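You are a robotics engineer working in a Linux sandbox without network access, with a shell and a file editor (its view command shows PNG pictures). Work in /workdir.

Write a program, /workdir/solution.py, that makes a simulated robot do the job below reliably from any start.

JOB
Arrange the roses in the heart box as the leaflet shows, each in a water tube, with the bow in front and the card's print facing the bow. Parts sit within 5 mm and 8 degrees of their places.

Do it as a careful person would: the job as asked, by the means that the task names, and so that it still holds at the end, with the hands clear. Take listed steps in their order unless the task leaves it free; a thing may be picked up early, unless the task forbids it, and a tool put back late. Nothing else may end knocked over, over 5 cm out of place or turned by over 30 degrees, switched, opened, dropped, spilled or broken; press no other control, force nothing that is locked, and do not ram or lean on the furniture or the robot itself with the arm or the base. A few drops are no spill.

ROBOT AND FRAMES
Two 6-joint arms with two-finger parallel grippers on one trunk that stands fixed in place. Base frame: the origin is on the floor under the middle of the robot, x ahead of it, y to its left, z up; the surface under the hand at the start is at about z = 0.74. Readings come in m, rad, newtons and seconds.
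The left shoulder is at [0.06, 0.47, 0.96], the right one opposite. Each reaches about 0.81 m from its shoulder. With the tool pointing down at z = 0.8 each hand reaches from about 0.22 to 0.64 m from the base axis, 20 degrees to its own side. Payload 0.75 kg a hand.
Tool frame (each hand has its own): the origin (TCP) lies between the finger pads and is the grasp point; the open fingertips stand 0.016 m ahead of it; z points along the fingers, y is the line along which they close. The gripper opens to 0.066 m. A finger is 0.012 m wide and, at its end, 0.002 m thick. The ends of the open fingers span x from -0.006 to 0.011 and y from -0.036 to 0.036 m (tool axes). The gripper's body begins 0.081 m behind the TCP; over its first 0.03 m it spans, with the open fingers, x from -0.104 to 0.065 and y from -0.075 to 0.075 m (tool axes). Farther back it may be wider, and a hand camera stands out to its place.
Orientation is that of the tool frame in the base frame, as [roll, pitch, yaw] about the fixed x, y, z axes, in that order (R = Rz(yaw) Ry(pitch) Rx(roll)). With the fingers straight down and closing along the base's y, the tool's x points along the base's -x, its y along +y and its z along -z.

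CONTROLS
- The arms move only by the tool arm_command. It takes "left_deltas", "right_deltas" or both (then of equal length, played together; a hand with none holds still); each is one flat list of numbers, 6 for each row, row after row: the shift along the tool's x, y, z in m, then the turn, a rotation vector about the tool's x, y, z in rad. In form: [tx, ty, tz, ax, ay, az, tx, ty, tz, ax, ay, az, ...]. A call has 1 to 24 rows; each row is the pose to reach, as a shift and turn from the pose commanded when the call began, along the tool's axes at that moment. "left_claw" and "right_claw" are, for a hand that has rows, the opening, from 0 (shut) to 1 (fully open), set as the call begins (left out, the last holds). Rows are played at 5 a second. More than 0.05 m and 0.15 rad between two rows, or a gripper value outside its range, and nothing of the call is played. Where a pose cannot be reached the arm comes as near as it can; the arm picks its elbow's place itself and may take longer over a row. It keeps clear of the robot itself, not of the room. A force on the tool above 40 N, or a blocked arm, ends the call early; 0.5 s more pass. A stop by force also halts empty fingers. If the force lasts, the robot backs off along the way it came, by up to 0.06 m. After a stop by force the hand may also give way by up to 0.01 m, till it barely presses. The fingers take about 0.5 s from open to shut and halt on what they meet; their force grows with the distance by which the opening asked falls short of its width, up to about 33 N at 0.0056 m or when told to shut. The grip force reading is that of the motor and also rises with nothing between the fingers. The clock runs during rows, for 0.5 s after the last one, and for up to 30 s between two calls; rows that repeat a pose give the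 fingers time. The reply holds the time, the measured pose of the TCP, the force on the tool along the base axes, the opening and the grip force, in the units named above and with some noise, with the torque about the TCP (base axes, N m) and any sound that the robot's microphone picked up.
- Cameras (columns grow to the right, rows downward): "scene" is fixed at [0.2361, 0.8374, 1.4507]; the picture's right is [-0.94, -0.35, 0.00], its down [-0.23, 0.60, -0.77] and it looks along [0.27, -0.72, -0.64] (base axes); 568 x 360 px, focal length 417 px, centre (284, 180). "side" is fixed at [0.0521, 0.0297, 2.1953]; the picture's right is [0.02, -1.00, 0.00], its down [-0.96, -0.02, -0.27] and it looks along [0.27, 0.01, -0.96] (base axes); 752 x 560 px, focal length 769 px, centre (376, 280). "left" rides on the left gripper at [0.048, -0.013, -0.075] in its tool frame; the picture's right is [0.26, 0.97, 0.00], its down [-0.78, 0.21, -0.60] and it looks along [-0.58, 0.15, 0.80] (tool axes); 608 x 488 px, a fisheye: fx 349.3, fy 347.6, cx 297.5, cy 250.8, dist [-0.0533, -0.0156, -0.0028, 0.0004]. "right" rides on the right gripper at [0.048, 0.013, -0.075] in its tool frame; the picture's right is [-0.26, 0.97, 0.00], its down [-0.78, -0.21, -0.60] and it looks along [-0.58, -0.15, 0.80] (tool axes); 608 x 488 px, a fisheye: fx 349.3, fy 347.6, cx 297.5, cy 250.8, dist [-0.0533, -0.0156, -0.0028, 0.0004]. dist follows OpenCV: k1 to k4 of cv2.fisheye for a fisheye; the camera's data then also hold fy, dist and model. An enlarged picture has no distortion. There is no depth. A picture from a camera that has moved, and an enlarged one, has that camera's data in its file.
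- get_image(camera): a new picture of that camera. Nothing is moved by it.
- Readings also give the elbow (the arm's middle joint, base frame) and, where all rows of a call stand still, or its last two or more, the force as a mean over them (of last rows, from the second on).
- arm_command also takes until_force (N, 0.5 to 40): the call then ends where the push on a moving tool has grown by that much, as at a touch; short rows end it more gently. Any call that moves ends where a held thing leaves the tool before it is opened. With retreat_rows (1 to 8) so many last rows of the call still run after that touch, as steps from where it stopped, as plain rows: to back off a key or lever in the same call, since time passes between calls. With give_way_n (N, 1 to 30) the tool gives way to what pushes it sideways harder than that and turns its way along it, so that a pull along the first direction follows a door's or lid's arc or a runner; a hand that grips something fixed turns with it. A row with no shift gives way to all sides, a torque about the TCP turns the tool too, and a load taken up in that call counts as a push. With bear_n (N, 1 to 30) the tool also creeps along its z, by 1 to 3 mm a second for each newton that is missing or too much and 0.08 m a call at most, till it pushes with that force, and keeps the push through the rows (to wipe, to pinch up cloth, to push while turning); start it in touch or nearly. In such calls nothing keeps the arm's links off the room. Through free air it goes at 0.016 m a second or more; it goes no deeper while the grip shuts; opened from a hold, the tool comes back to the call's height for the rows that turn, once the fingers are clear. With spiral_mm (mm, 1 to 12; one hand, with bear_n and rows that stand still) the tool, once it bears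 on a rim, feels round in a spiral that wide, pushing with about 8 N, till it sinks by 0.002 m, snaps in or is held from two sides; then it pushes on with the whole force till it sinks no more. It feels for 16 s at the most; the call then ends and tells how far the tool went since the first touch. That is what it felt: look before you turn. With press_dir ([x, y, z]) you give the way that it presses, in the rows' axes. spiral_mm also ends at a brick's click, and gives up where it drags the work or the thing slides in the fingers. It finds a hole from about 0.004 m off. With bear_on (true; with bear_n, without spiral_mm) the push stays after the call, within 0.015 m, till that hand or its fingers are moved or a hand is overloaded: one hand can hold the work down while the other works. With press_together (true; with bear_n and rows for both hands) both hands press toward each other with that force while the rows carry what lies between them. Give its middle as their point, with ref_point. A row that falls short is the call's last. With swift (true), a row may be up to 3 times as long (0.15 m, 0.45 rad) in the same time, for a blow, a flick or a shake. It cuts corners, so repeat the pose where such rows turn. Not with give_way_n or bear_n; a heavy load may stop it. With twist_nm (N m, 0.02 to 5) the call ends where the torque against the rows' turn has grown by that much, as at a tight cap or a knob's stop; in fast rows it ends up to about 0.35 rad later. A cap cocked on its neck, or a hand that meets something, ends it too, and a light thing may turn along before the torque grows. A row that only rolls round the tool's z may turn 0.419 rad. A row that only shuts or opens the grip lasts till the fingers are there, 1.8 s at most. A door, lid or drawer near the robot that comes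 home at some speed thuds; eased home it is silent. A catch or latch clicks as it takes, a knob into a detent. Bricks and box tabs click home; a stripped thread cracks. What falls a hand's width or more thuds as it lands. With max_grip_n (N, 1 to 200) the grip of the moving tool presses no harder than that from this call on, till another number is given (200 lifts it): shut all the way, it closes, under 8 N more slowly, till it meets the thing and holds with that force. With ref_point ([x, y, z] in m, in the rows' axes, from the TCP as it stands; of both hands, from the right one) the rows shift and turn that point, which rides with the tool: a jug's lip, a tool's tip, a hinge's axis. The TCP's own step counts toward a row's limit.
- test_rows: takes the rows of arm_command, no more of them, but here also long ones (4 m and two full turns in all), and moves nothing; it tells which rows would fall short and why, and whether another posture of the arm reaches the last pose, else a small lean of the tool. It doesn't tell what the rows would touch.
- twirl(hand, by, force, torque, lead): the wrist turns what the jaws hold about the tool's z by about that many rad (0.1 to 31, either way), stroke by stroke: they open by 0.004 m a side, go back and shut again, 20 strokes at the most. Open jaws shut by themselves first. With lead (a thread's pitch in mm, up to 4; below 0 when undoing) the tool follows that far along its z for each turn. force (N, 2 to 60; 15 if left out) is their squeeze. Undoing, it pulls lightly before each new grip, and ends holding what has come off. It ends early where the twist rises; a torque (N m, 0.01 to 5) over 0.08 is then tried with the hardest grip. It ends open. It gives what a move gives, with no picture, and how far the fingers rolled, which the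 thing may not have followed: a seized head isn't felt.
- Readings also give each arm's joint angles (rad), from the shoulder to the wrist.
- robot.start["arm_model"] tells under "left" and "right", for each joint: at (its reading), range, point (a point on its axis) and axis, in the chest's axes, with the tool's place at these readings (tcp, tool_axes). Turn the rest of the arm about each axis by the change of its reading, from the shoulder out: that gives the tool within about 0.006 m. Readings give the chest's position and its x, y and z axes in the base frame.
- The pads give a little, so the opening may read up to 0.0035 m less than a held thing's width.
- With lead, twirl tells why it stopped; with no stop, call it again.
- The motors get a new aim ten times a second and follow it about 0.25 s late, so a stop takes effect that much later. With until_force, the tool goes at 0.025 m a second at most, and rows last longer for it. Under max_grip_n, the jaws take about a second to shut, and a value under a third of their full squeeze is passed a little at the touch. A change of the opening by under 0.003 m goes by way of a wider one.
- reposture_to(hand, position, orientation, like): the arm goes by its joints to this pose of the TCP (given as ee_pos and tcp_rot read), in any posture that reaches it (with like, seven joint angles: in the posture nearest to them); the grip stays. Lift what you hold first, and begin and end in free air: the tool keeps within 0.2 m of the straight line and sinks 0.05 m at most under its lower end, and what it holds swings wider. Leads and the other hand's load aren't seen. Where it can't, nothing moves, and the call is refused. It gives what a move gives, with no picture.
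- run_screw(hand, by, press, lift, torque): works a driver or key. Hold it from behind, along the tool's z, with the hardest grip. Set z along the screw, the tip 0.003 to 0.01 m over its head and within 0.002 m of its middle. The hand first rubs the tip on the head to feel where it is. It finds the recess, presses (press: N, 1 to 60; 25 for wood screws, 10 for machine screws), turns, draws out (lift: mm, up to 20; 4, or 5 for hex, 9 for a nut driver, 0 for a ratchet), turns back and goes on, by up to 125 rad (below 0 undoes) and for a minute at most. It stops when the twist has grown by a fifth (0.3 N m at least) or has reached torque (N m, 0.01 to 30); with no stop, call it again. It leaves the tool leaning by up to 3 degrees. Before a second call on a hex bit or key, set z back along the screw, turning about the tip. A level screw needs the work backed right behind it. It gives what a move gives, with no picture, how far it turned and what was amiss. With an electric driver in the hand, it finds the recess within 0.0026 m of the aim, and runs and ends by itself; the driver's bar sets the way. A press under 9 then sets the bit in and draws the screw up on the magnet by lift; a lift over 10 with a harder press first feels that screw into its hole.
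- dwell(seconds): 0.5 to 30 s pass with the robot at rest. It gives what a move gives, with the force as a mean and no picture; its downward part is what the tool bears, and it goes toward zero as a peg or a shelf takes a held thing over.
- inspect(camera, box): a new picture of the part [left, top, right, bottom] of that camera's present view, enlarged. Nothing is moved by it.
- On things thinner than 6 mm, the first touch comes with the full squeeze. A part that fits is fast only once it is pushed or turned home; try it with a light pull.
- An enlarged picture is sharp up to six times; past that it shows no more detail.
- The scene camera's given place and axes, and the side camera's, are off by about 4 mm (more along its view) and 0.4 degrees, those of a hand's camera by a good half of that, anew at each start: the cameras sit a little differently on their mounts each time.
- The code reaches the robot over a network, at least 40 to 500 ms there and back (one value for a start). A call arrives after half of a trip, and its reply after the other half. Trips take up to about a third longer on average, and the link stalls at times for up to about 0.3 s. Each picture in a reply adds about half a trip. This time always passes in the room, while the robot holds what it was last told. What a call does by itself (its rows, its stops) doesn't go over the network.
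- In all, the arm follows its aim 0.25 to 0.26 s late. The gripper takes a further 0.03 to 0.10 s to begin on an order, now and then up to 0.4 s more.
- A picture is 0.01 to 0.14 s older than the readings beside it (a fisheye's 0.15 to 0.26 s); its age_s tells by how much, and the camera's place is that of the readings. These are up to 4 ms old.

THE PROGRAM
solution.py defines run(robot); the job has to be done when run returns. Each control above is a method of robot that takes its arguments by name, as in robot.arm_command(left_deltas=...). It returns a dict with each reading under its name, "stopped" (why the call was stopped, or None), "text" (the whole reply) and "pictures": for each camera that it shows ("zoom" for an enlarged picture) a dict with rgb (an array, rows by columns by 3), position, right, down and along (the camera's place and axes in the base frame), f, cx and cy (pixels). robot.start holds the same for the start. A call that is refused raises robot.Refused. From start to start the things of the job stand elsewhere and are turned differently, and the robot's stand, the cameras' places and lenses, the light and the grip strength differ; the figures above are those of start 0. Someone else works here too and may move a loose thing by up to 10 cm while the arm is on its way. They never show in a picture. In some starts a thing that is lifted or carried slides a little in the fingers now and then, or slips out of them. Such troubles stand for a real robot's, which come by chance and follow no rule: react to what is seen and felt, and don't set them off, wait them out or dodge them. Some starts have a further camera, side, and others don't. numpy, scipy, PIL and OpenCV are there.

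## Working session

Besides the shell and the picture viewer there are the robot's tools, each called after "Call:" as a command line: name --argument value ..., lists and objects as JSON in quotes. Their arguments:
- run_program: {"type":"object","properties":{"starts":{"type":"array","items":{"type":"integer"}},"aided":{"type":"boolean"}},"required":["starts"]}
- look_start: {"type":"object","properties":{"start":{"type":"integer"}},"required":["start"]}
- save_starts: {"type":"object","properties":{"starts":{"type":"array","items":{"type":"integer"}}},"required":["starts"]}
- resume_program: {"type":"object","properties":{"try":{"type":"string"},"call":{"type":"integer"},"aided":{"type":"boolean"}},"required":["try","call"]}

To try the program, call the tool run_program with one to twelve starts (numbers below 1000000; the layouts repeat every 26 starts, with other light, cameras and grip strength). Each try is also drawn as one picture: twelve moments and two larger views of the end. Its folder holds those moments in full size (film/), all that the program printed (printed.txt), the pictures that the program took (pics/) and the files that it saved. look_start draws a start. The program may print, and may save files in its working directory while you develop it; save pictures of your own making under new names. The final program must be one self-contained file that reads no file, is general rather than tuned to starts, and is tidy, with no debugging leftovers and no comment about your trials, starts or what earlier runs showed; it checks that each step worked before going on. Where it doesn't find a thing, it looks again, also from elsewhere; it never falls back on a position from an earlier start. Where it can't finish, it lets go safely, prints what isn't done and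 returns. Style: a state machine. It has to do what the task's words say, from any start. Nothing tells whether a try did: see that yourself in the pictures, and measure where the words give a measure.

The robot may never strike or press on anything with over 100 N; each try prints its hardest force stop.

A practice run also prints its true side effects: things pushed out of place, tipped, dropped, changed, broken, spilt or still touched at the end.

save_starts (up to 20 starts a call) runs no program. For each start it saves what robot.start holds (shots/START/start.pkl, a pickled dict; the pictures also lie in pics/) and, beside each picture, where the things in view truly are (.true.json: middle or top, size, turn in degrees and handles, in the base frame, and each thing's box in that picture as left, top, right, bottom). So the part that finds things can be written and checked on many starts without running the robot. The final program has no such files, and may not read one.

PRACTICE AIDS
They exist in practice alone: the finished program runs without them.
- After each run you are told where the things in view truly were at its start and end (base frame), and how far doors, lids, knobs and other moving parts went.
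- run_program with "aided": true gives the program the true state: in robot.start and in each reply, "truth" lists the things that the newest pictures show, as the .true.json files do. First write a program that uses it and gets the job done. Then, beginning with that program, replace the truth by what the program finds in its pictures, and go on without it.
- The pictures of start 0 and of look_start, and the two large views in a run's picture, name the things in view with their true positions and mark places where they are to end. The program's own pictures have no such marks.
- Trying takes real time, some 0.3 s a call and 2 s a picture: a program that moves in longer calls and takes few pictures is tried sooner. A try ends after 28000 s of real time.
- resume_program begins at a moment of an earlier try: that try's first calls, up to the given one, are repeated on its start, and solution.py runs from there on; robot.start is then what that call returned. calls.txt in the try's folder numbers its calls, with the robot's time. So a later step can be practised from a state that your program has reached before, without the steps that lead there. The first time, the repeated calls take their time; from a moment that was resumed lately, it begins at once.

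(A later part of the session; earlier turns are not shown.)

View /workdir/out/a.png

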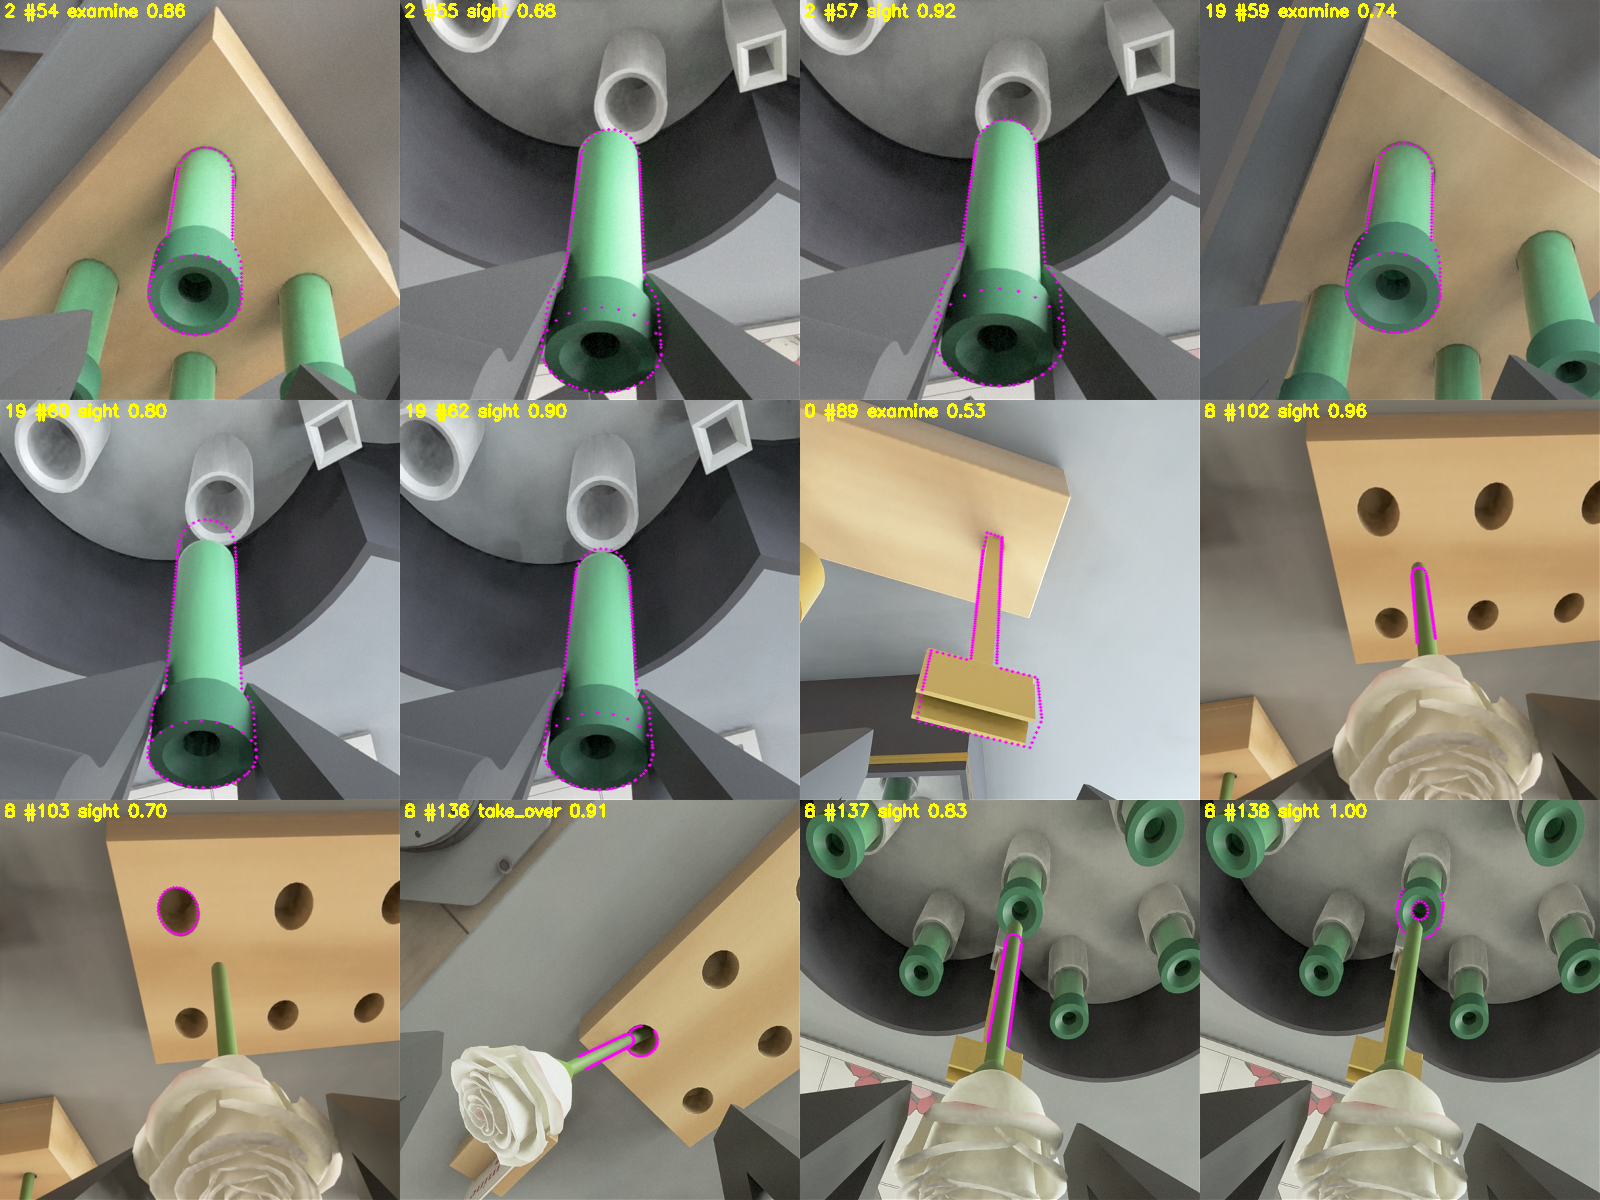

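```bash
cd /workdir; ls; ls src dev; wc -l src/*.py; cat src/a_geometry.py src/a_parts.py src/b_arm.py
```

```text
__pycache__
dev
out
pics
runs
shots
solution.py
src
start0
dev:
arm0.py
base0.py
e1.py
ed.py
explib.py
fits.py
h1.py
h2.py
h3.py
kin0.py
lg.sh
lib0.py
mk.sh
montage.py
off.py
resume.py
t1.py
t10.py
t11.py
t12.py
t13.py
t14.py
t15.py
t16.py
t17.py
t18.py
t19.py
t2.py
t20.py
t21.py
t22.py
t23.py
t24.py
t25.py
t26.py
t27.py
t28.py
t3.py
t4.py
t5.py
t6.py
t7.py
t8.py
t9.py
trace.py

src:
a_geometry.py
a_parts.py
b_arm.py
b_vision.py
c_find.py
c_small.py
d_calibrate.py
e_hand.py
f_job.py
   86 src/a_geometry.py
   65 src/a_parts.py
  152 src/b_arm.py
  300 src/b_vision.py
  131 src/c_find.py
   97 src/c_small.py
   40 src/d_calibrate.py
  133 src/e_hand.py
  351 src/f_job.py
 1355 total
from collections import namedtuple
from dataclasses import dataclass
from functools import cached_property
from itertools import chain, product
from typing import Callable

import numpy as np
import cv2
from scipy import ndimage
from scipy.optimize import least_squares
from scipy.spatial.transform import Rotation

MM = 1e-3
DEG = np.pi / 180
TABLE = 0.74
UP = np.array([0.0, 0.0, 1.0])
inv = np.linalg.inv
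norm = np.linalg.norm


class Trouble(Exception):
    """A step did not come off."""


# ---------------------------------------------------------------- poses

def frame(shift=(0, 0, 0), turn=(0, 0, 0)):
    pose = np.eye(4)
    pose[:3, :3] = cv2.Rodrigues(np.array(turn, float))[0]
    pose[:3, 3] = shift
    return pose


def twist(pose):
    return np.r_[pose[:3, 3], Rotation.from_matrix(pose[:3, :3]).as_rotvec()]


def flat(x, y, yaw=0.0, z=TABLE):
    return frame((x, y, z), (0, 0, yaw))


def carry(pose, points):
    return np.asarray(points) @ pose[:3, :3].T + pose[:3, 3]


def shifted(pose, shift):
    return frame(shift) @ pose


def at_height(pose, z):
    return shifted(pose, UP * (z - pose[2, 3]))


def raised(pose, height):
    return pose @ frame(UP * height)


def spun(pose, angle):
    return pose @ frame(turn=UP * angle)


def heading(vector):
    return np.arctan2(vector[1], vector[0])


def wrap(angle, period=2 * np.pi):
    return (angle + period / 2) % period - period / 2


def unit(vector):
    return vector / (norm(vector, axis=-1, keepdims=True) + 1e-12)


def swing(start, end):
    """The smallest turn that takes one direction to another."""
    axis = np.cross(start, end)
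    return unit(axis) * np.arctan2(norm(axis), np.dot(start, end))


def tool_pose(point, yaw=0.0, tilt=0.0):
    """Fingers down, the camera facing `yaw`, the fingertips swung that way by `tilt`."""
    return frame(point, (0, 0, yaw)) @ frame(turn=(0, np.pi - tilt, 0))


def level(pose, z=TABLE):
    return flat(*pose[:2, 3], heading(pose[:, 0]), z)
# ---------------------------------------------------------------- the shapes of the parts

def circle(radius, z, centre=(0, 0), count=24):
    angle = np.arange(count) * 2 * np.pi / count
    return np.column_stack([centre[0] + radius * np.cos(angle), centre[1] + radius * np.sin(angle), np.full(count, z)])


def cylinder(radius, low, high, centre=(0, 0)):
    return np.vstack([circle(radius, low, centre), circle(radius, high, centre)])


def rectangle(half_x, half_y, z):
    return np.array([[half_x, half_y, z], [-half_x, half_y, z], [-half_x, -half_y, z], [half_x, -half_y, z]])


def block(half_x, half_y, low, high):
    return np.vstack([rectangle(half_x, half_y, low), rectangle(half_x, half_y, high)])


def heart(radius, z, spacing=6 * MM):
    """A heart's outline about the middle socket; x runs from the point to the cleft."""
    angle = np.linspace(-np.arcsin(LOBE[1] / radius), 135 * DEG, 40)
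    lobe = np.column_stack([LOBE[0] + radius * np.cos(angle), LOBE[1] + radius * np.sin(angle), np.full(40, z)])
    point = [LOBE[0] - LOBE[1] - radius * np.sqrt(2), 0, z]
    return resample(np.vstack([lobe, point, lobe[:0:-1] * [1, -1, 1]]), spacing)


def finger_solids(gap):
    """Slices of both fingers, in the tool's frame."""
    cuts = [np.array([[x * MM, gap / 2 + y * MM, z * MM] for x in across for y in through]) for z, across, through in FINGER]
    return [np.vstack(pair) * [1, side, 1] for side in (1, -1) for pair in zip(cuts, cuts[1:])]


def tube_solids(foot, hidden=0.0):
    """A tube from `hidden` above its foot up."""
    body = cylinder(7.6 * MM, max(hidden, 5 * MM), 65 * MM)
    return [np.vstack([circle(5 * MM, hidden), body]) + foot, cylinder(9.65 * MM, 65 * MM, 75 * MM) + foot]


def stick_solid(length, hidden=0.0):
    """A pick's pointed stick, hanging from the origin."""
    return np.vstack([rectangle(MM, MM, hidden - length), block(3 * MM, 3 * MM, max(hidden, 5 * MM) - length, 0)])


def bloom_solid(tip, margin=0.0):
    return np.vstack([circle(radius * MM + margin, z * MM) for z, radius in BLOOM]) + tip


FINGER = [(15, (-2, 9), (-0.5, 2)), (-20, (-13.5, 16), (3, 17)), (-45, (-23, 21), (5, 29)), (-56, (-28, 28), (6, 35)),
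          (-75, (-28, 28), (6, 38))]
FINGER_LINES = [((6.5, 32.77, 14.5), (-0.5, 32.63, 14.1), 8), ((9.4, 35.72, 12.3), (15.84, 49.85, -20), 16),
                ((-1.77, 32.89, 11.3), (-20.55, 38.25, -40), 20)]
BLOOM = [(77, 3), (97, 15), (113, 25), (116, 25), (123, 12)]
LOBE = np.array([0.9, 46.8]) * MM
SOCKETS = np.array([[0, 0, 0], [-1, -1, 0], [-1, 1, 0], [1, -1, 0], [1, 1, 0], [0, -2, 0], [0, 2, 0], [-2, 0, 0]]) * 38.89 * MM
CLEFT_SOCKET, POINT_SOCKET = np.array([[32.5, 0, 54], [-119.5, 0, 54]]) * MM
BOX_FLOOR, SOCKET_RIM, CAP_TOP, BOX_RIM = 4 * MM, 44 * MM, 82 * MM, 86 * MM
TUBE_RACK = np.array([47, 95, 28]) * MM
TUBE_HOLES = np.array([[x, y, 8] for x in (-24, 24) for y in (72, 24, -24, -72)]) * MM
ROSE_RACK = np.array([101, 101, 48]) * MM
ROSE_HOLES = np.array([[x, y, 8] for x in (-80, 0, 80) for y in (-80, 0, 80)]) * MM
PICK_BLOCK = np.array([21.5, 61.5, 38]) * MM
BOW_HOLE, HOLDER_HOLE = np.array([[0, -40, 10], [0, 40, 10]]) * MM
CARD_BLOCK = np.array([18, 30, 20]) * MM
CARD_SOLID, CARD_MIDDLE = block(0.6 * MM, 37.5 * MM, -25 * MM, 25 * MM), 33 * MM
# ---------------------------------------------------------------- an arm

class Arm:
    """One arm with its camera. Poses are true ones: the joints' zero errors are taken out."""

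    UPPER, CROOK, FORE, HAND = 0.3, 0.0595, 0.3, 0.1998
    STRETCH = 0.59
    SPAN = 66 * MM

    def __init__(self, robot, name):
        self.robot, self.name = robot, name
        self.shoulder = np.add(robot.start["chest position"], robot.start["arm_model"][name]["point"][1])
        self.note(robot.start)
        self.command = self.read
        self.zero = np.zeros(6)
        self.lag = np.array([[-3, -18, -9, -3, -5, -4], [3, 4, 9, 3, 4, 4]]) * 1e-3
        self.camera = robot.start["pictures"][name]
        self.mount = self.given_mount = inv(self.read) @ camera_pose(self.camera)
        self.gains = np.ones(3)
        self.knows_fingers = False

    def note(self, reply):
        self.read = frame(reply[self.name + "_ee_pos"], Rotation.from_euler("xyz", reply[self.name + "_tcp_rot"]).as_rotvec())
        self.gap = reply[self.name + "_finger_gap"]

    def joints(self, pose):
        wrist = self.wrist(pose)
        upper, crook = np.hypot(self.UPPER, self.CROOK), np.arctan2(self.CROOK, self.UPPER)
        bend = np.arccos(np.clip((wrist @ wrist - upper ** 2 - self.FORE ** 2) / (2 * upper * self.FORE), -1, 1))
        lift = np.arctan2(norm(wrist[:2]), wrist[2]) - np.arctan2(self.FORE * np.sin(bend), upper + self.FORE * np.cos(bend))
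        forearm = Rotation.from_euler("ZY", [heading(wrist), lift + bend])
        return np.r_[heading(wrist), lift - crook, bend + crook, (forearm.inv() * Rotation.from_matrix(pose[:3, :3])).as_euler("ZYZ")]

    def forward(self, q):
        return (frame(self.shoulder, (0, 0, q[0])) @ frame(turn=(0, q[1], 0)) @ frame((self.CROOK, 0, self.UPPER), (0, q[2], 0))
                @ frame((0, 0, self.FORE), (0, 0, q[3])) @ frame(turn=(0, q[4], 0)) @ frame((0, 0, self.HAND), (0, 0, q[5])))

    def wrist(self, pose):
        return pose[:3, 3] - self.HAND * pose[:3, 2] - self.shoulder

    def corrected(self, read):
        return self.forward(self.joints(read) + self.zero)

    @property
    def pose(self):
        return self.corrected(self.read)

    def bearing(self, point):
        return heading(point[:2] - self.shoulder[:2])

    def reaches(self, pose):
        return norm(self.wrist(pose)) <= self.STRETCH

    def leaned(self, pose, angle, about=None):
        """The pose with the wrist leaning toward the shoulder."""
        about = pose[:3, 3] if about is None else about
        return frame(about, unit(np.cross(about - self.shoulder, UP)) * angle) @ shifted(pose, -about)

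    def within_reach(self, pose):
        for _ in range(60):
            if not self.reaches(pose):
                pose = self.leaned(pose, DEG)
        return pose

    def line(self, start, end, speed, ease):
        """Poses along a straight line, with the wrist turning the way that its joints allow."""
        first, last = self.joints(start), self.joints(end)
        length = norm((end - start)[:3, 3])
        turn = max(abs(last - first)[3:].max(), norm(twist(inv(start) @ end)[3:]))
        marks = list(np.linspace(0, 1, int(max(length / (0.2 * speed), turn / 0.13)) + 2)[1:])
        span = max(length, 0.2 * turn)
        if ease and span / len(marks) > 8 * MM:
            marks.insert(-1, 1 - 3 * MM / span)
        for mark in marks:
            pose, straight = self.forward(first + mark * (last - first)), start + mark * (end - start)
            pose = frame(turn=swing(pose[:3, 2], straight[:3, 2])) @ pose
            pose[:3, 3] = straight[:3, 3]
            yield pose

    def play(self, poses, **options):
        """Sends poses as rows. Gives the reason if the robot stopped early."""
        fine = []
        for start, end in zip([self.command] + poses, poses):
            step = twist(inv(start) @ end)
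            count = int(max(norm(step[:3]) / 0.048, norm(step[3:]) / 0.145)) + 1
            fine += [start @ frame(step[:3] * k / count, step[3:] * k / count) for k in range(1, count + 1)]
        for first in range(0, len(fine), 24):
            batch = fine[first:first + 24]
            rows = np.ravel([twist(inv(self.command) @ pose) for pose in batch]).tolist()
            reply = self.robot.arm_command(**{self.name + "_deltas": rows}, **options)
            self.note(reply)
            self.command = self.read if reply["stopped"] else batch[-1]
            if reply["stopped"]:
                return reply["stopped"]
            if "out of reach" in reply["text"]:
                return self.regain()
        return None

    def regain(self):
        """Gives the arm a known command and its usual posture again after it fell short."""
        self.command = self.read
        try:
            self.note(self.robot.reposture_to(hand=self.name, position=self.read[:3, 3].tolist(),
                                              orientation=Rotation.from_matrix(self.read[:3, :3]).as_euler("xyz").tolist(),
                                              like=np.insert(self.joints(self.read), 2, 0).tolist()))
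        except self.robot.Refused as refusal:
            return f"out of reach; {refusal}"
        return "out of reach"

    def move(self, *targets, speed=0.22, free=True, **options):
        """Goes through the targets, leading each joint by what friction holds it back; learns that in free air."""
        path = [self.pose]
        for target in targets:
            path += self.line(path[-1], target, speed, target is targets[-1])
        aim, rest, way, poses = self.joints(self.command), self.joints(self.read), np.zeros(6), []
        for pose in path[1:]:
            goal = self.joints(pose) - self.zero
            moves = (abs(goal - rest) > 1e-3) | ((goal - rest) * way > 0)
            way, rest = np.where(moves, np.sign(goal - rest), way), np.where(moves, goal, rest)
            aim = np.where(moves, goal + np.where(way > 0, self.lag[1], self.lag[0]), np.clip(aim, *(rest + self.lag)))
            poses.append(self.forward(aim))
        stopped = self.play(poses, **options)
        if free and not stopped:
            lag = aim - self.joints(self.read)
            for joint in np.flatnonzero(way):
                side = int(way[joint] > 0)
                miss = np.clip(lag[joint] - self.lag[side, joint], -0.01, 0.01)
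                self.lag[side, joint] += 0.7 * miss
                self.lag[1 - side, joint] += 0.3 * miss
        return stopped

    def settle(self, target, tolerance=1 * MM):
        for _ in range(5):
            if norm((self.pose - target)[:3, 3]) > tolerance:
                self.move(target, speed=0.03)

    def opening(self, gap):
        return {self.name + "_claw": min(gap / self.SPAN, 1.0)}

    def grip(self, gap, rows=3, **options):
        return self.play([self.command] * rows, **self.opening(gap), **options)

    def look(self, points=None, margin=15 * MM):
        """The camera's picture, or an enlarged one of some points."""
        if points is None:
            return View(self, self.robot.get_image(camera=self.name)["pictures"][self.name])
        whole = View(self, self.camera, self.read)
        pixels = whole.project(np.array(points))
        half = np.clip(np.ptp(pixels, axis=0).max() / 2 + margin * whole.scale(np.mean(points, 0)), 45, 240)
        centre = np.clip((pixels.min(0) + pixels.max(0)) / 2, half, whole.size - half)
        box = [int(edge) for edge in np.r_[centre - half, centre + half]]
        return View(self, self.robot.inspect(camera=self.name, box=box)["pictures"]["zoom"])
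```

```bash
cd /workdir; cat src/b_vision.py src/c_small.py
```

```text
# ---------------------------------------------------------------- pictures

class View:
    """A picture of a hand's camera, placed by that arm's present calibration."""

    def __init__(self, arm, picture, read=None):
        self.arm, self.gap, self.picture, self.raw = arm, arm.gap, picture, picture["rgb"]
        self.read = camera_pose(picture) @ inv(arm.given_mount) if read is None else read
        self.focal = np.array([picture["f"], picture.get("fy", picture["f"])])
        self.centre = np.array([picture["cx"], picture["cy"]]) - 0.5
        self.lens = picture["dist"] if picture.get("model") == "fisheye" else None
        self.size = np.array(self.raw.shape[1::-1])
        self.tool = self.arm.corrected(self.read)
        self.pose = self.tool @ self.arm.mount
        self.eye = self.pose[:3, 3]

    def again(self):
        """The same picture under the arm's newest calibration."""
        view = View(self.arm, self.picture)
        view.gap = self.gap
        return view

    def bend(self, angle):
        return 1 + sum(k * angle ** (2 * i + 2) for i, k in enumerate(self.lens))

    def project(self, points):
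        local = (points - self.eye) @ self.pose[:3, :3]
        if self.lens is None:
            return local[..., :2] / np.maximum(local[..., 2:], MM) * self.focal + self.centre
        radius = norm(local[..., :2], axis=-1, keepdims=True) + 1e-12
        angle = np.minimum(np.arctan2(radius, local[..., 2:]), 1.4)
        return local[..., :2] * (angle * self.bend(angle) / radius) * self.focal + self.centre

    def rays(self, pixels):
        plane = (np.asarray(pixels, float) - self.centre) / self.focal
        if self.lens is not None:
            angle = radius = np.clip(norm(plane, axis=-1, keepdims=True), 1e-9, 1.15)
            for _ in range(12):
                angle = radius / self.bend(angle)
            plane = unit(plane) * np.tan(angle)
        return unit(np.concatenate([plane, np.ones_like(plane[..., :1])], -1)) @ self.pose[:3, :3].T

    def on_level(self, pixels, z):
        rays = self.rays(pixels)
        return self.eye + rays * (z - self.eye[2]) / np.minimum(rays[..., 2:], -0.02)

    def scale(self, point):
        """Pixels to the metre at a point."""
        return self.focal[0] / norm(point - self.eye)

    def cover(self, solids):
        """The pixels that convex solids cover."""
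        mask = np.zeros(self.raw.shape[:2], np.uint8)
        for solid in solids:
            pixels = np.clip(self.project(solid), -9e3, 9e3).round().astype(np.int32)
            cv2.fillConvexPoly(mask, cv2.convexHull(pixels), 1)
        return mask

    @cached_property
    def clear(self):
        """1 where neither a finger nor the lens's rim hides the room."""
        hidden = self.cover(carry(self.tool, part) for part in finger_solids(self.gap))
        if self.lens is not None:
            rows, columns = np.indices(hidden.shape)
            hidden[np.hypot(columns - self.centre[0], rows - self.centre[1]) > 0.93 * self.focal[0]] = 1
        return 1 - cv2.dilate(hidden, disc(3 if self.arm.knows_fingers else 14)).astype(np.float32)

    @cached_property
    def rgb(self):
        return cv2.GaussianBlur(self.raw * self.arm.gains.astype(np.float32), (0, 0), 0.7)

    def blend(self, *weights):
        return self.rgb @ np.float32(weights) / (self.rgb.sum(2) + 45)

    @cached_property
    def colour(self):
        return np.log(self.rgb + 20)

    @cached_property
    def light(self):
        return np.log(self.rgb.mean(2) + 20)

    @cached_property
    def green(self):
        return np.clip(np.minimum(self.blend(-6, 6, 0), self.blend(0, 12, -12)), 0, 1)

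    @cached_property
    def gold(self):
        return np.clip(np.minimum(self.blend(-12, 21, -9), self.blend(8, -3, -5)), 0, 1)

    @cached_property
    def rosy(self):
        return np.clip(np.minimum(self.blend(7, -15, 8), self.blend(10, -10, 0)), 0, 1)

    @cached_property
    def warm(self):
        return np.clip(self.blend(5, 0, -5), 0, 1)

    @cached_property
    def yellow(self):
        return self.blend(0, 5, -5)


def camera_pose(picture):
    axes = np.array([picture["right"], picture["down"], picture["along"]]).T
    return frame(picture["position"], Rotation.from_matrix(axes).as_rotvec())


def disc(radius):
    reach = int(radius)
    return (np.hypot(*np.mgrid[-reach:reach + 1, -reach:reach + 1]) <= radius).astype(np.uint8)


def sample(image, pixels, outside=cv2.BORDER_CONSTANT):
    spots = np.float32(pixels)
    if spots.ndim == 2:
        return sample(image, spots[:, None], outside)[:, 0] if len(spots) else np.zeros(0)
    return cv2.remap(image, spots, None, cv2.INTER_LINEAR, borderMode=outside)


class Plan:
    """A square of the table as seen from straight above: rows along x, columns along y."""

    def __init__(self, centre, half, step, reach=np.inf):
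        self.step = step
        ticks = np.arange(-half, half + step / 2, step)
        self.xy = np.dstack(np.meshgrid(centre[0] + ticks, centre[1] + ticks, indexing="ij"))
        self.beyond = norm(self.xy - centre[:2], axis=2) > reach

    def level(self, view, image, z):
        """The image laid on the level z, and where that is in sight."""
        pixels = view.project(np.dstack([self.xy, np.full(self.xy.shape[:2], z)]))
        return sample(image, pixels, cv2.BORDER_REPLICATE), sample(view.clear, pixels)

    def mean(self, image, outer, inner=0.0):
        """Means over a disc or ring about each cell."""
        reach = int(outer / self.step) + 1
        radius = np.hypot(*np.mgrid[-reach:reach + 1, -reach:reach + 1])
        kernel = np.clip(outer / self.step - radius + 0.5, 0, 1)
        if inner:
            kernel -= np.clip(inner / self.step - radius + 0.5, 0, 1)
        return cv2.filter2D(image, -1, np.float32(kernel / kernel.sum()))

    def contrast(self, image, seen, limit):
        """How far each cell stands out from what is round it."""
        around = self.mean(image * seen, 18 * MM) / (self.mean(seen, 18 * MM) + 1e-3)
        return self.mean(np.clip(image - around, -limit, limit) * seen, 3 * MM)

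    def footprint(self, view, image, height):
        """Where an upright block may stand whose colour the image marks: from -0.5 (not) to 0.5."""
        levels = [self.level(view, image, TABLE + z) for z in (0, height)]
        return self.mean(np.min([np.clip(2 * value - 0.9, -0.5, 0.5) * seen for value, seen in levels], 0), 3 * MM)

    def search(self, layers, yaws):
        """Where a pattern scores best. A layer is a score map and the pattern's points on it."""
        best = (-np.inf, None)
        size = len(self.xy)
        rim = int(max(norm(points[:, :2], axis=1).max() for _, points in layers) / self.step) + 2
        padded = [np.pad(score, rim) for score, _ in layers]
        for yaw in yaws:
            total = np.float32(-1e3) * self.beyond
            for score, (_, points) in zip(padded, layers):
                for i, j in (carry(flat(0, 0, yaw), points)[:, :2] / self.step).round().astype(int) + rim:
                    total += score[i:i + size, j:j + size]
            if total.max() > best[0]:
                best = total.max(), flat(*self.xy.reshape(-1, 2)[total.argmax()], yaw)
        return best[0] / sum(len(points) for _, points in layers), best[1]


# ---------------------------------------------------------------- fitting shapes to edges

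Edges = namedtuple("Edges", "view image points normals")
Fit = namedtuple("Fit", "pose support count information")


def loop_edges(view, image, pose, loop):
    """The edge points of a closed curve, inside which the image is high."""
    pixels = view.project(carry(pose, loop))
    along = unit(np.roll(pixels, -1, 0) - np.roll(pixels, 1, 0))
    normals = along[:, ::-1] * [1, -1]
    return Edges(view, image, loop, normals * np.sign(np.sum(normals * (pixels - pixels.mean(0)))))


def line_edges(view, image, pose, start, end, count):
    points = np.linspace(start, end, count)
    along = unit(np.gradient(view.project(carry(pose, points)), axis=0))
    return Edges(view, image, points, along[:, ::-1] * [1, -1])


def outline_edges(view, image, pose, solids, spacing=2 * MM):
    """The silhouette of a body made of convex solids, inside which the image is high."""
    eye = carry(inv(pose), view.eye)
    facing = frame(turn=swing(UP, unit(np.vstack(solids).mean(0) - eye)))[:3, :3]

    def picture(points):
        local = (points - eye) @ facing
        return np.float32(1e3 * local[:, :2] / local[:, 2:])

    hulls = [solid[cv2.convexHull(picture(solid), returnPoints=False)[:, 0]] for solid in solids]
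    parts = []
    for hull in hulls:
        edges = loop_edges(view, image, pose, resample(hull, spacing))
        for other in (picture(other) for other in hulls if other is not hull):
            edges = only(edges, [cv2.pointPolygonTest(other, spot, True) < -3 for spot in picture(edges.points).tolist()])
        parts.append(edges)
    return Edges(view, image, np.vstack([e.points for e in parts]), np.vstack([e.normals for e in parts]))


def resample(loop, spacing):
    loop = np.vstack([loop, loop[:1]])
    length = np.r_[0, np.cumsum(norm(np.diff(loop, axis=0), axis=1))]
    marks = np.linspace(0, length[-1], max(8, int(length[-1] / spacing)), endpoint=False)
    return np.column_stack([np.interp(marks, length, column) for column in loop.T])


def only(edges, keep):
    keep = np.array(keep, bool)
    return edges._replace(points=edges.points[keep], normals=edges.normals[keep])


def unhidden(edges, pose, hidden):
    return only(edges, sample(np.float32(hidden), edges.view.project(carry(pose, edges.points))) < 0.1)


def match_edges(edges, pose, reach, behind_fingers):
    """Looks across each edge point for the steepest fall of the image; gives the pixel and a weight."""
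    view = edges.view
    pixels = view.project(carry(pose, edges.points))
    keep = np.all((pixels > 3) & (pixels < view.size - 4), axis=1)
    if behind_fingers:
        keep &= sample(view.clear, pixels) > 0.9
    edges, pixels = only(edges, keep), pixels[keep]
    if not keep.any():
        return edges, pixels, np.zeros(0)
    grain = np.sqrt(view.focal[0] / 350)
    count = int(max(2 * reach * view.scale(carry(pose, edges.points.mean(0))) / grain, 3)) + 4
    steps = np.arange(-count, count + 1) * grain / 2
    values = sample(edges.image, pixels[:, None] + edges.normals[:, None] * steps[:, None], cv2.BORDER_REPLICATE)
    fall = -2 * ndimage.gaussian_filter1d(values, 1.5, axis=1, order=1, mode="nearest")
    if fall.ndim == 3:
        fall = norm(fall, axis=2)
    peak = (fall[:, 3:-3] >= fall[:, 2:-4]) & (fall[:, 3:-3] > fall[:, 4:-2])
    best = 3 + np.argmax(peak * (np.sqrt(np.maximum(fall, 0)) * (1 - 0.5 * abs(steps / steps[-1])))[:, 3:-3], axis=1)
    rows = np.arange(len(best))
    before, top, after = (fall[rows, best + k] for k in (-1, 0, 1))
    between = np.clip((after - before) / (2 * (2 * top - before - after) + 1e-9), -0.5, 0.5)
    found = pixels + edges.normals * (steps[best] + between * grain / 2)[:, None]
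    return edges, found, np.clip(top / 0.04 - 0.25, 0, 1) * peak[rows, best - 3]


def fit_shape(shape, guess, slack, reaches=(5 * MM, 3 * MM, 1.5 * MM), behind_fingers=True):
    """Moves a pose till the edges shape(pose) lie on those of the pictures.

    slack is how far the guess may be off, as shifts and turns in its own axes.
    """
    slack = np.array(slack, float)
    free = np.flatnonzero(slack)
    state = np.zeros(6)
    support, count, information = 0.0, 0, np.zeros((6, 6))

    def posed(state):
        return guess @ frame(state[:3], state[3:])

    for reach in reaches:
        matches = [match_edges(edges, posed(state), reach, behind_fingers) for edges in shape(posed(state))]
        matches = [match for match in matches if len(match[2])]
        if not matches:
            return Fit(guess, 0.0, 0, information)
        strength = np.concatenate([weights for _, _, weights in matches])
        pixel = np.concatenate([np.full(len(w), 1 / e.view.scale(carry(guess, e.points.mean(0)))) for e, _, w in matches])

        def misses(state):
            pose = posed(state)
            return pixel * np.concatenate([np.sum((e.view.project(carry(pose, e.points)) - found) * e.normals, 1)
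                                           for e, found, _ in matches])

        noise = np.hypot(pixel, 0.3 * MM)
        for width in (1.0, 0.5, 0.25, 0.2):
            miss = misses(state)
            slope = np.column_stack([(misses(state + 1e-5 * np.eye(6)[k]) - miss) / 1e-5 for k in free])
            weights = strength / (1 + (miss / np.maximum(width * reach, 0.7 * pixel)) ** 2) ** 2 / noise ** 2
            information[np.ix_(free, free)] = slope.T @ (slope * weights[:, None])
            state[free] -= np.linalg.solve(information[np.ix_(free, free)] + np.diag(slack[free] ** -2),
                                           slope.T @ (weights * miss) + state[free] / slack[free] ** 2)
        support, count = np.mean(strength * (abs(misses(state)) < 1.5 * noise)), len(strength)
    return Fit(posed(state), support, count, information)


def best_fit(shape, guesses, slack, **options):
    """The best supported fit from several guesses; a plainly good one ends the search."""
    fits = []
    for guess in guesses:
        fits.append(fit_shape(shape, guess, slack, **options))
        if fits[-1].support > 0.85:
            break
    return max(fits, key=lambda fit: fit.support * min(fit.count, 20))


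def around(pose, step):
    return [pose] + [pose @ frame(shift) for shift in circle(step, 0, count=6)]
# ---------------------------------------------------------------- the parts that the fingers take

@dataclass
class Part:
    """A part's frame has z up its length; `edges` gives its outline from some height above its tip up."""
    name: str
    length: float  # from the origin down to the tip
    width: float  # between the fingers
    body: list
    edges: Callable = None
    play: tuple = (1.5, 0.7, 1.5, 2, 3, 0)  # how far it may sit off in the fingers, in mm and degrees
    ahead: float = 4 * MM  # of the tool's origin, where it is gripped
    lean: float = 15 * DEG
    force: float = 25

    @property
    def opening(self):
        return self.width + 19 * MM

    def grasp(self, turn=0.0, lean=None, point=(0, 0, 0)):
        """The tool's pose in the part's frame."""
        return tool_pose(point, turn, self.lean if lean is None else lean) @ frame((-2.5 * MM, 0, -self.ahead))

    def ends(self, pose, hidden=0.0):
        return carry(pose, [UP * 8 * MM, UP * (hidden - self.length)])


def slack(*sizes):
    """Three shifts in mm and three turns in degrees."""
    return np.multiply(sizes, [MM] * 3 + [DEG] * 3)


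def tube_edges(view, pose, hidden):
    top = loop_edges(view, view.colour, pose, circle(9.65 * MM, 75 * MM - TUBE.length))
    return [outline_edges(view, view.green, pose, tube_solids(-UP * TUBE.length, hidden), 1.5 * MM), top]


def stalk_edges(view, pose, hidden):
    outline = outline_edges(view, view.yellow, pose, [cylinder(3 * MM, hidden - ROSE.length, 77 * MM - ROSE.length)], MM)
    return visible([outline], pose, [bloom_solid(-UP * ROSE.length, 3 * MM)])


def holder_edges(view, pose, hidden):
    return [outline_edges(view, view.yellow, pose, [stick_solid(HOLDER.length, hidden), CLIP], 1.5 * MM)]


def bow_edges(view, pose, hidden):
    outline = outline_edges(view, view.yellow, pose, [stick_solid(BOW.length, hidden)], 1.2 * MM)
    return visible([outline], pose, [block(36 * MM, 9 * MM, -11 * MM, 9 * MM), block(20 * MM, 7 * MM, -30 * MM, 0)])


def card_edges(view, pose, hidden):
    outline = outline_edges(view, view.colour, pose, [CARD_SOLID], 1.5 * MM)
    return [only(outline, outline.points[:, 2] > hidden - CARD.length - MM)]


CLIP = np.vstack([rectangle(3 * MM, 14 * MM, -10 * MM), rectangle(4.1 * MM, 14 * MM, 10 * MM)])
INSERT = Part("insert", 33 * MM, 23 * MM, [], ahead=6 * MM, force=200)
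TUBE = Part("tube", 69 * MM, 19 * MM, tube_solids(-UP * 69 * MM), tube_edges, ahead=2 * MM)
HOLDER = Part("card holder", 135 * MM, 27 * MM, [stick_solid(135 * MM), CLIP], holder_edges, (1.5, 0.7, 1.5, 2, 3, 3), 5 * MM)
BOW = Part("bow", 103 * MM, 13 * MM, [stick_solid(103 * MM)], bow_edges, (1.5, 0.7, 1, 2, 3, 2), 7 * MM, 22 * DEG)
ROSE = Part("rose", 109 * MM, 47 * MM, [cylinder(3 * MM, -109 * MM, 0), bloom_solid(-UP * 109 * MM, 2 * MM)], stalk_edges,
            (1.5, 1.5, 1, 3, 3, 0), force=8)
CARD = Part("card", 25 * MM, 1.3 * MM, [CARD_SOLID], card_edges, (0.7, 2, 2, 3, 1, 1))


# A mouth's frame has its origin in the middle of its rim.

def socket_mouth(view, pose):
    return [loop_edges(view, -view.light, pose, circle(8 * MM, -2.5 * MM, count=40))]


def square_mouth(view, pose):
    hole = loop_edges(view, -view.light, pose, resample(rectangle(3.3 * MM, 3.3 * MM, -2 * MM), 0.6 * MM))
    return [hole, loop_edges(view, view.colour, pose, resample(rectangle(6.25 * MM, 6.25 * MM, 0), 2.5 * MM))]


def rack_mouth(view, pose):
    return [loop_edges(view, -view.light, pose, circle(8 * MM, 0, count=40))]


def cap_mouth(view, pose):
    outline = outline_edges(view, view.green, pose, tube_solids(-UP * 75 * MM, 50 * MM), 1.5 * MM)
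    return [only(outline, outline.points[:, 2] > -24 * MM), loop_edges(view, -view.light, pose, circle(3.4 * MM, -4 * MM, count=16))]


def clip_mouth(view, pose):
    return [outline_edges(view, view.yellow, pose, [CLIP - UP * 10 * MM], MM)]


# How a part goes into a mouth: how far above it is steered, how deep it is let go, and how deep it comes to rest.
Seat = namedtuple("Seat", "edges hover release depth")
SOCKET = Seat(socket_mouth, 30 * MM, 20 * MM, 37 * MM)
SQUARE = Seat(square_mouth, 18 * MM, 25 * MM, 47 * MM)
CAP = Seat(cap_mouth, 25 * MM, 55 * MM, 72 * MM)
RACK_HOLE = Seat(rack_mouth, 25 * MM, 16 * MM, 20 * MM)
SLOT = Seat(clip_mouth, 25 * MM, 16 * MM, 16 * MM)
```

```bash
cd /workdir; cat src/e_hand.py
```

```text
# ---------------------------------------------------------------- taking and seating parts

class Hand(Arm):
    """An arm that takes parts and seats them, steering by its camera."""

    CLEAR = TABLE + 0.175

    def __init__(self, robot, name):
        super().__init__(robot, name)
        self.part = self.hold = None

    @property
    def held(self):
        return self.pose @ self.hold

    def strain(self, pose):
        """How awkward a pose is; over 1 it should not be used."""
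        q = self.joints(pose)
        limits = [(norm(self.wrist(pose)) - self.STRETCH) * 100, (abs(q[5]) - 2.75) * 8, (abs(q[3]) - 1.7) * 3, (0.55 - q[4]) * 4,
                  (q[4] - 2.0) * 10]
        return np.maximum(limits, 0).sum() + 0.02 * q[5] ** 2 + 0.3 * (1 + pose[2, 2])

    def easiest_grasp(self, part, poses, turns, leans):
        """The grasp with the least strain at all the part's poses."""
        grasps = [part.grasp(turn * DEG, lean * DEG) for turn, lean in product(turns, leans)]
        return min(grasps, key=lambda grasp: sum(self.strain(pose @ grasp) for pose in poses))

    def facing(self, point):
        return flat(*point[:2], self.bearing(point), point[2])

    def go(self, *targets, **options):
        stopped = self.move(*targets, **options)
        if self.part and (self.gap < self.part.width / 2 - MM or "left the tool" in str(stopped)):
            lost, self.part = self.part, None
            raise Trouble(f"the {lost.name} left the fingers")
        if stopped:
            raise Trouble(f"the {self.name} arm was stopped: {stopped}")

    def travel(self, target, **options):
        """Goes up, across above everything on the table, and down to the target."""
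        floor = self.CLEAR + (self.part.length if self.part else 15 * MM)
        stations = [self.within_reach(at_height(pose, floor)) for pose in (self.pose, target) if pose[2, 3] < floor - 3 * MM]
        self.go(*stations, self.within_reach(target), **options)

    def park(self):
        side = np.sign(self.shoulder[1])
        self.travel(tool_pose((0.36, 0.38 * side, 1.03), -0.3 * side))

    def vantage(self, point, distance, turn=0.0, tilt=0.0):
        """A pose from which the camera sees a point between the open fingers, or clear of what they hold."""
        seat = self.given_mount[:3, 3]
        spot = seat + distance * unit(np.array([45 if self.part else 15, 0, 15]) * MM - seat)
        poses = [tool_pose(point, self.bearing(point) + turn, tilt + more * DEG) @ frame(-spot) for more in range(0, 42, 2)]
        return next((pose for pose in poses if self.reaches(pose)), poses[-1])

    def view_of(self, point, distance, turn=0.0, tilt=0.0, margin=None):
        self.travel(self.vantage(point, distance, turn, tilt), **({} if self.part else self.opening(self.SPAN)))
        return self.look([point], margin) if margin else self.look()

    def approach(self, part, pose, grasp):
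        self.travel(raised(pose, 35 * MM) @ grasp, **self.opening(max(part.opening, 40 * MM)))

    def examine(self, part, pose, hidden, rises=(0,)):
        """Fits a part that stands in a hole, in a close picture."""
        view = self.look(part.ends(pose, hidden), 25 * MM)
        guesses = [raised(guess, rise) for guess in around(pose, 7 * MM) for rise in rises]
        fit = best_fit(lambda pose: part.edges(view, pose, hidden), guesses, slack(4, 4, 4 if len(rises) > 1 else 0.3, 0, 0, part.play[5]))
        if fit.support < 0.55:
            raise Trouble(f"the {part.name} is not where it should be")
        return fit.pose

    def take(self, part, pose, grasp, draw):
        """Comes down on a part, grips it and draws it out."""
        self.go(raised(pose, 22 * MM) @ grasp, pose @ grasp, speed=0.06, **self.opening(part.opening))
        self.close_on(part, pose, grasp)
        self.go(self.within_reach(raised(pose, draw) @ grasp), speed=0.06, free=False)

    def close_on(self, part, pose, grasp):
        self.settle(pose @ grasp, 1.2 * MM)
        self.grip(0, 6, max_grip_n=part.force)
        if abs(self.gap - part.width) > max(0.22 * part.width, 3 * MM):
            self.grip(part.opening)
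            raise Trouble(f"the fingers missed the {part.name}")
        self.part, self.hold = part, inv(self.pose) @ pose
        self.hold[1, 3] = 0

    def bring(self, *poses, **options):
        """Moves the held part through poses; gives how far it stays short of the last, along its axis."""
        self.go(*[pose @ inv(self.hold) for pose in poses], **options)
        return (inv(poses[-1]) @ self.held)[2, 3]

    def sight(self, mouth, seat, screens):
        """Measures the held part and the mouth below it in one picture."""
        part = self.part
        view = self.look(np.vstack([carry(self.held, part.body[0]), mouth[:3, 3]]))
        swung = [self.held @ frame(turn=(0, angle * DEG, 0)) for angle in (0, -4, 4, -8, 8, -13, 13)]
        held = best_fit(lambda pose: part.edges(view, pose, 0), swung, slack(*part.play))
        if held.support < 0.45:
            raise Trouble(f"the {part.name} sits wrong in the fingers")
        self.hold = inv(view.tool) @ held.pose
        hidden = cv2.dilate(view.cover([carry(held.pose, solid) for solid in part.body] + screens), disc(4))
        found = best_fit(lambda pose: [unhidden(edges, pose, hidden) for edges in seat.edges(view, pose)], around(mouth, 7 * MM),
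                         slack(4, 4, 0, 0, 0, 0))
        if found.support < 0.55:
            raise Trouble(f"the place for the {part.name} is not where it was")
        return found.pose

    def enter(self, mouth, seat, screens=()):
        """Steers the held part's tip into a mouth; gives the part's pose with its tip at the rim."""
        length = self.part.length
        self.travel(raised(mouth, length + seat.hover) @ inv(self.hold))
        for _ in range(6):
            mouth = self.sight(mouth, seat, list(screens))
            rim = raised(mouth, length)
            if norm(carry(inv(mouth) @ self.held, -UP * length)[:2]) < 5 * MM:
                self.bring(raised(rim, 9 * MM), raised(rim, 4 * MM), speed=0.05)
                self.settle(raised(rim, 4 * MM) @ inv(self.hold))
                if self.bring(raised(rim, -11 * MM), speed=0.025, free=False) < 5 * MM:
                    return rim
            self.bring(raised(rim, seat.hover + 6 * MM), raised(rim, seat.hover), speed=0.06)
        raise Trouble(f"the {self.part.name} does not go in")

    def let_go(self, gap, way):
        self.part = None
        self.grip(gap, 4)
        self.go(self.within_reach(shifted(self.pose, way)), speed=0.08)

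    def seat(self, mouth, seat, screens=()):
        """Puts the held part into a mouth and lets go; gives where it should now stand."""
        rim = self.enter(mouth, seat, screens)
        self.bring(raised(rim, -seat.release), speed=0.04, free=False)
        self.let_go(self.gap + 11 * MM, UP * 30 * MM)
        return raised(rim, -seat.depth)
```

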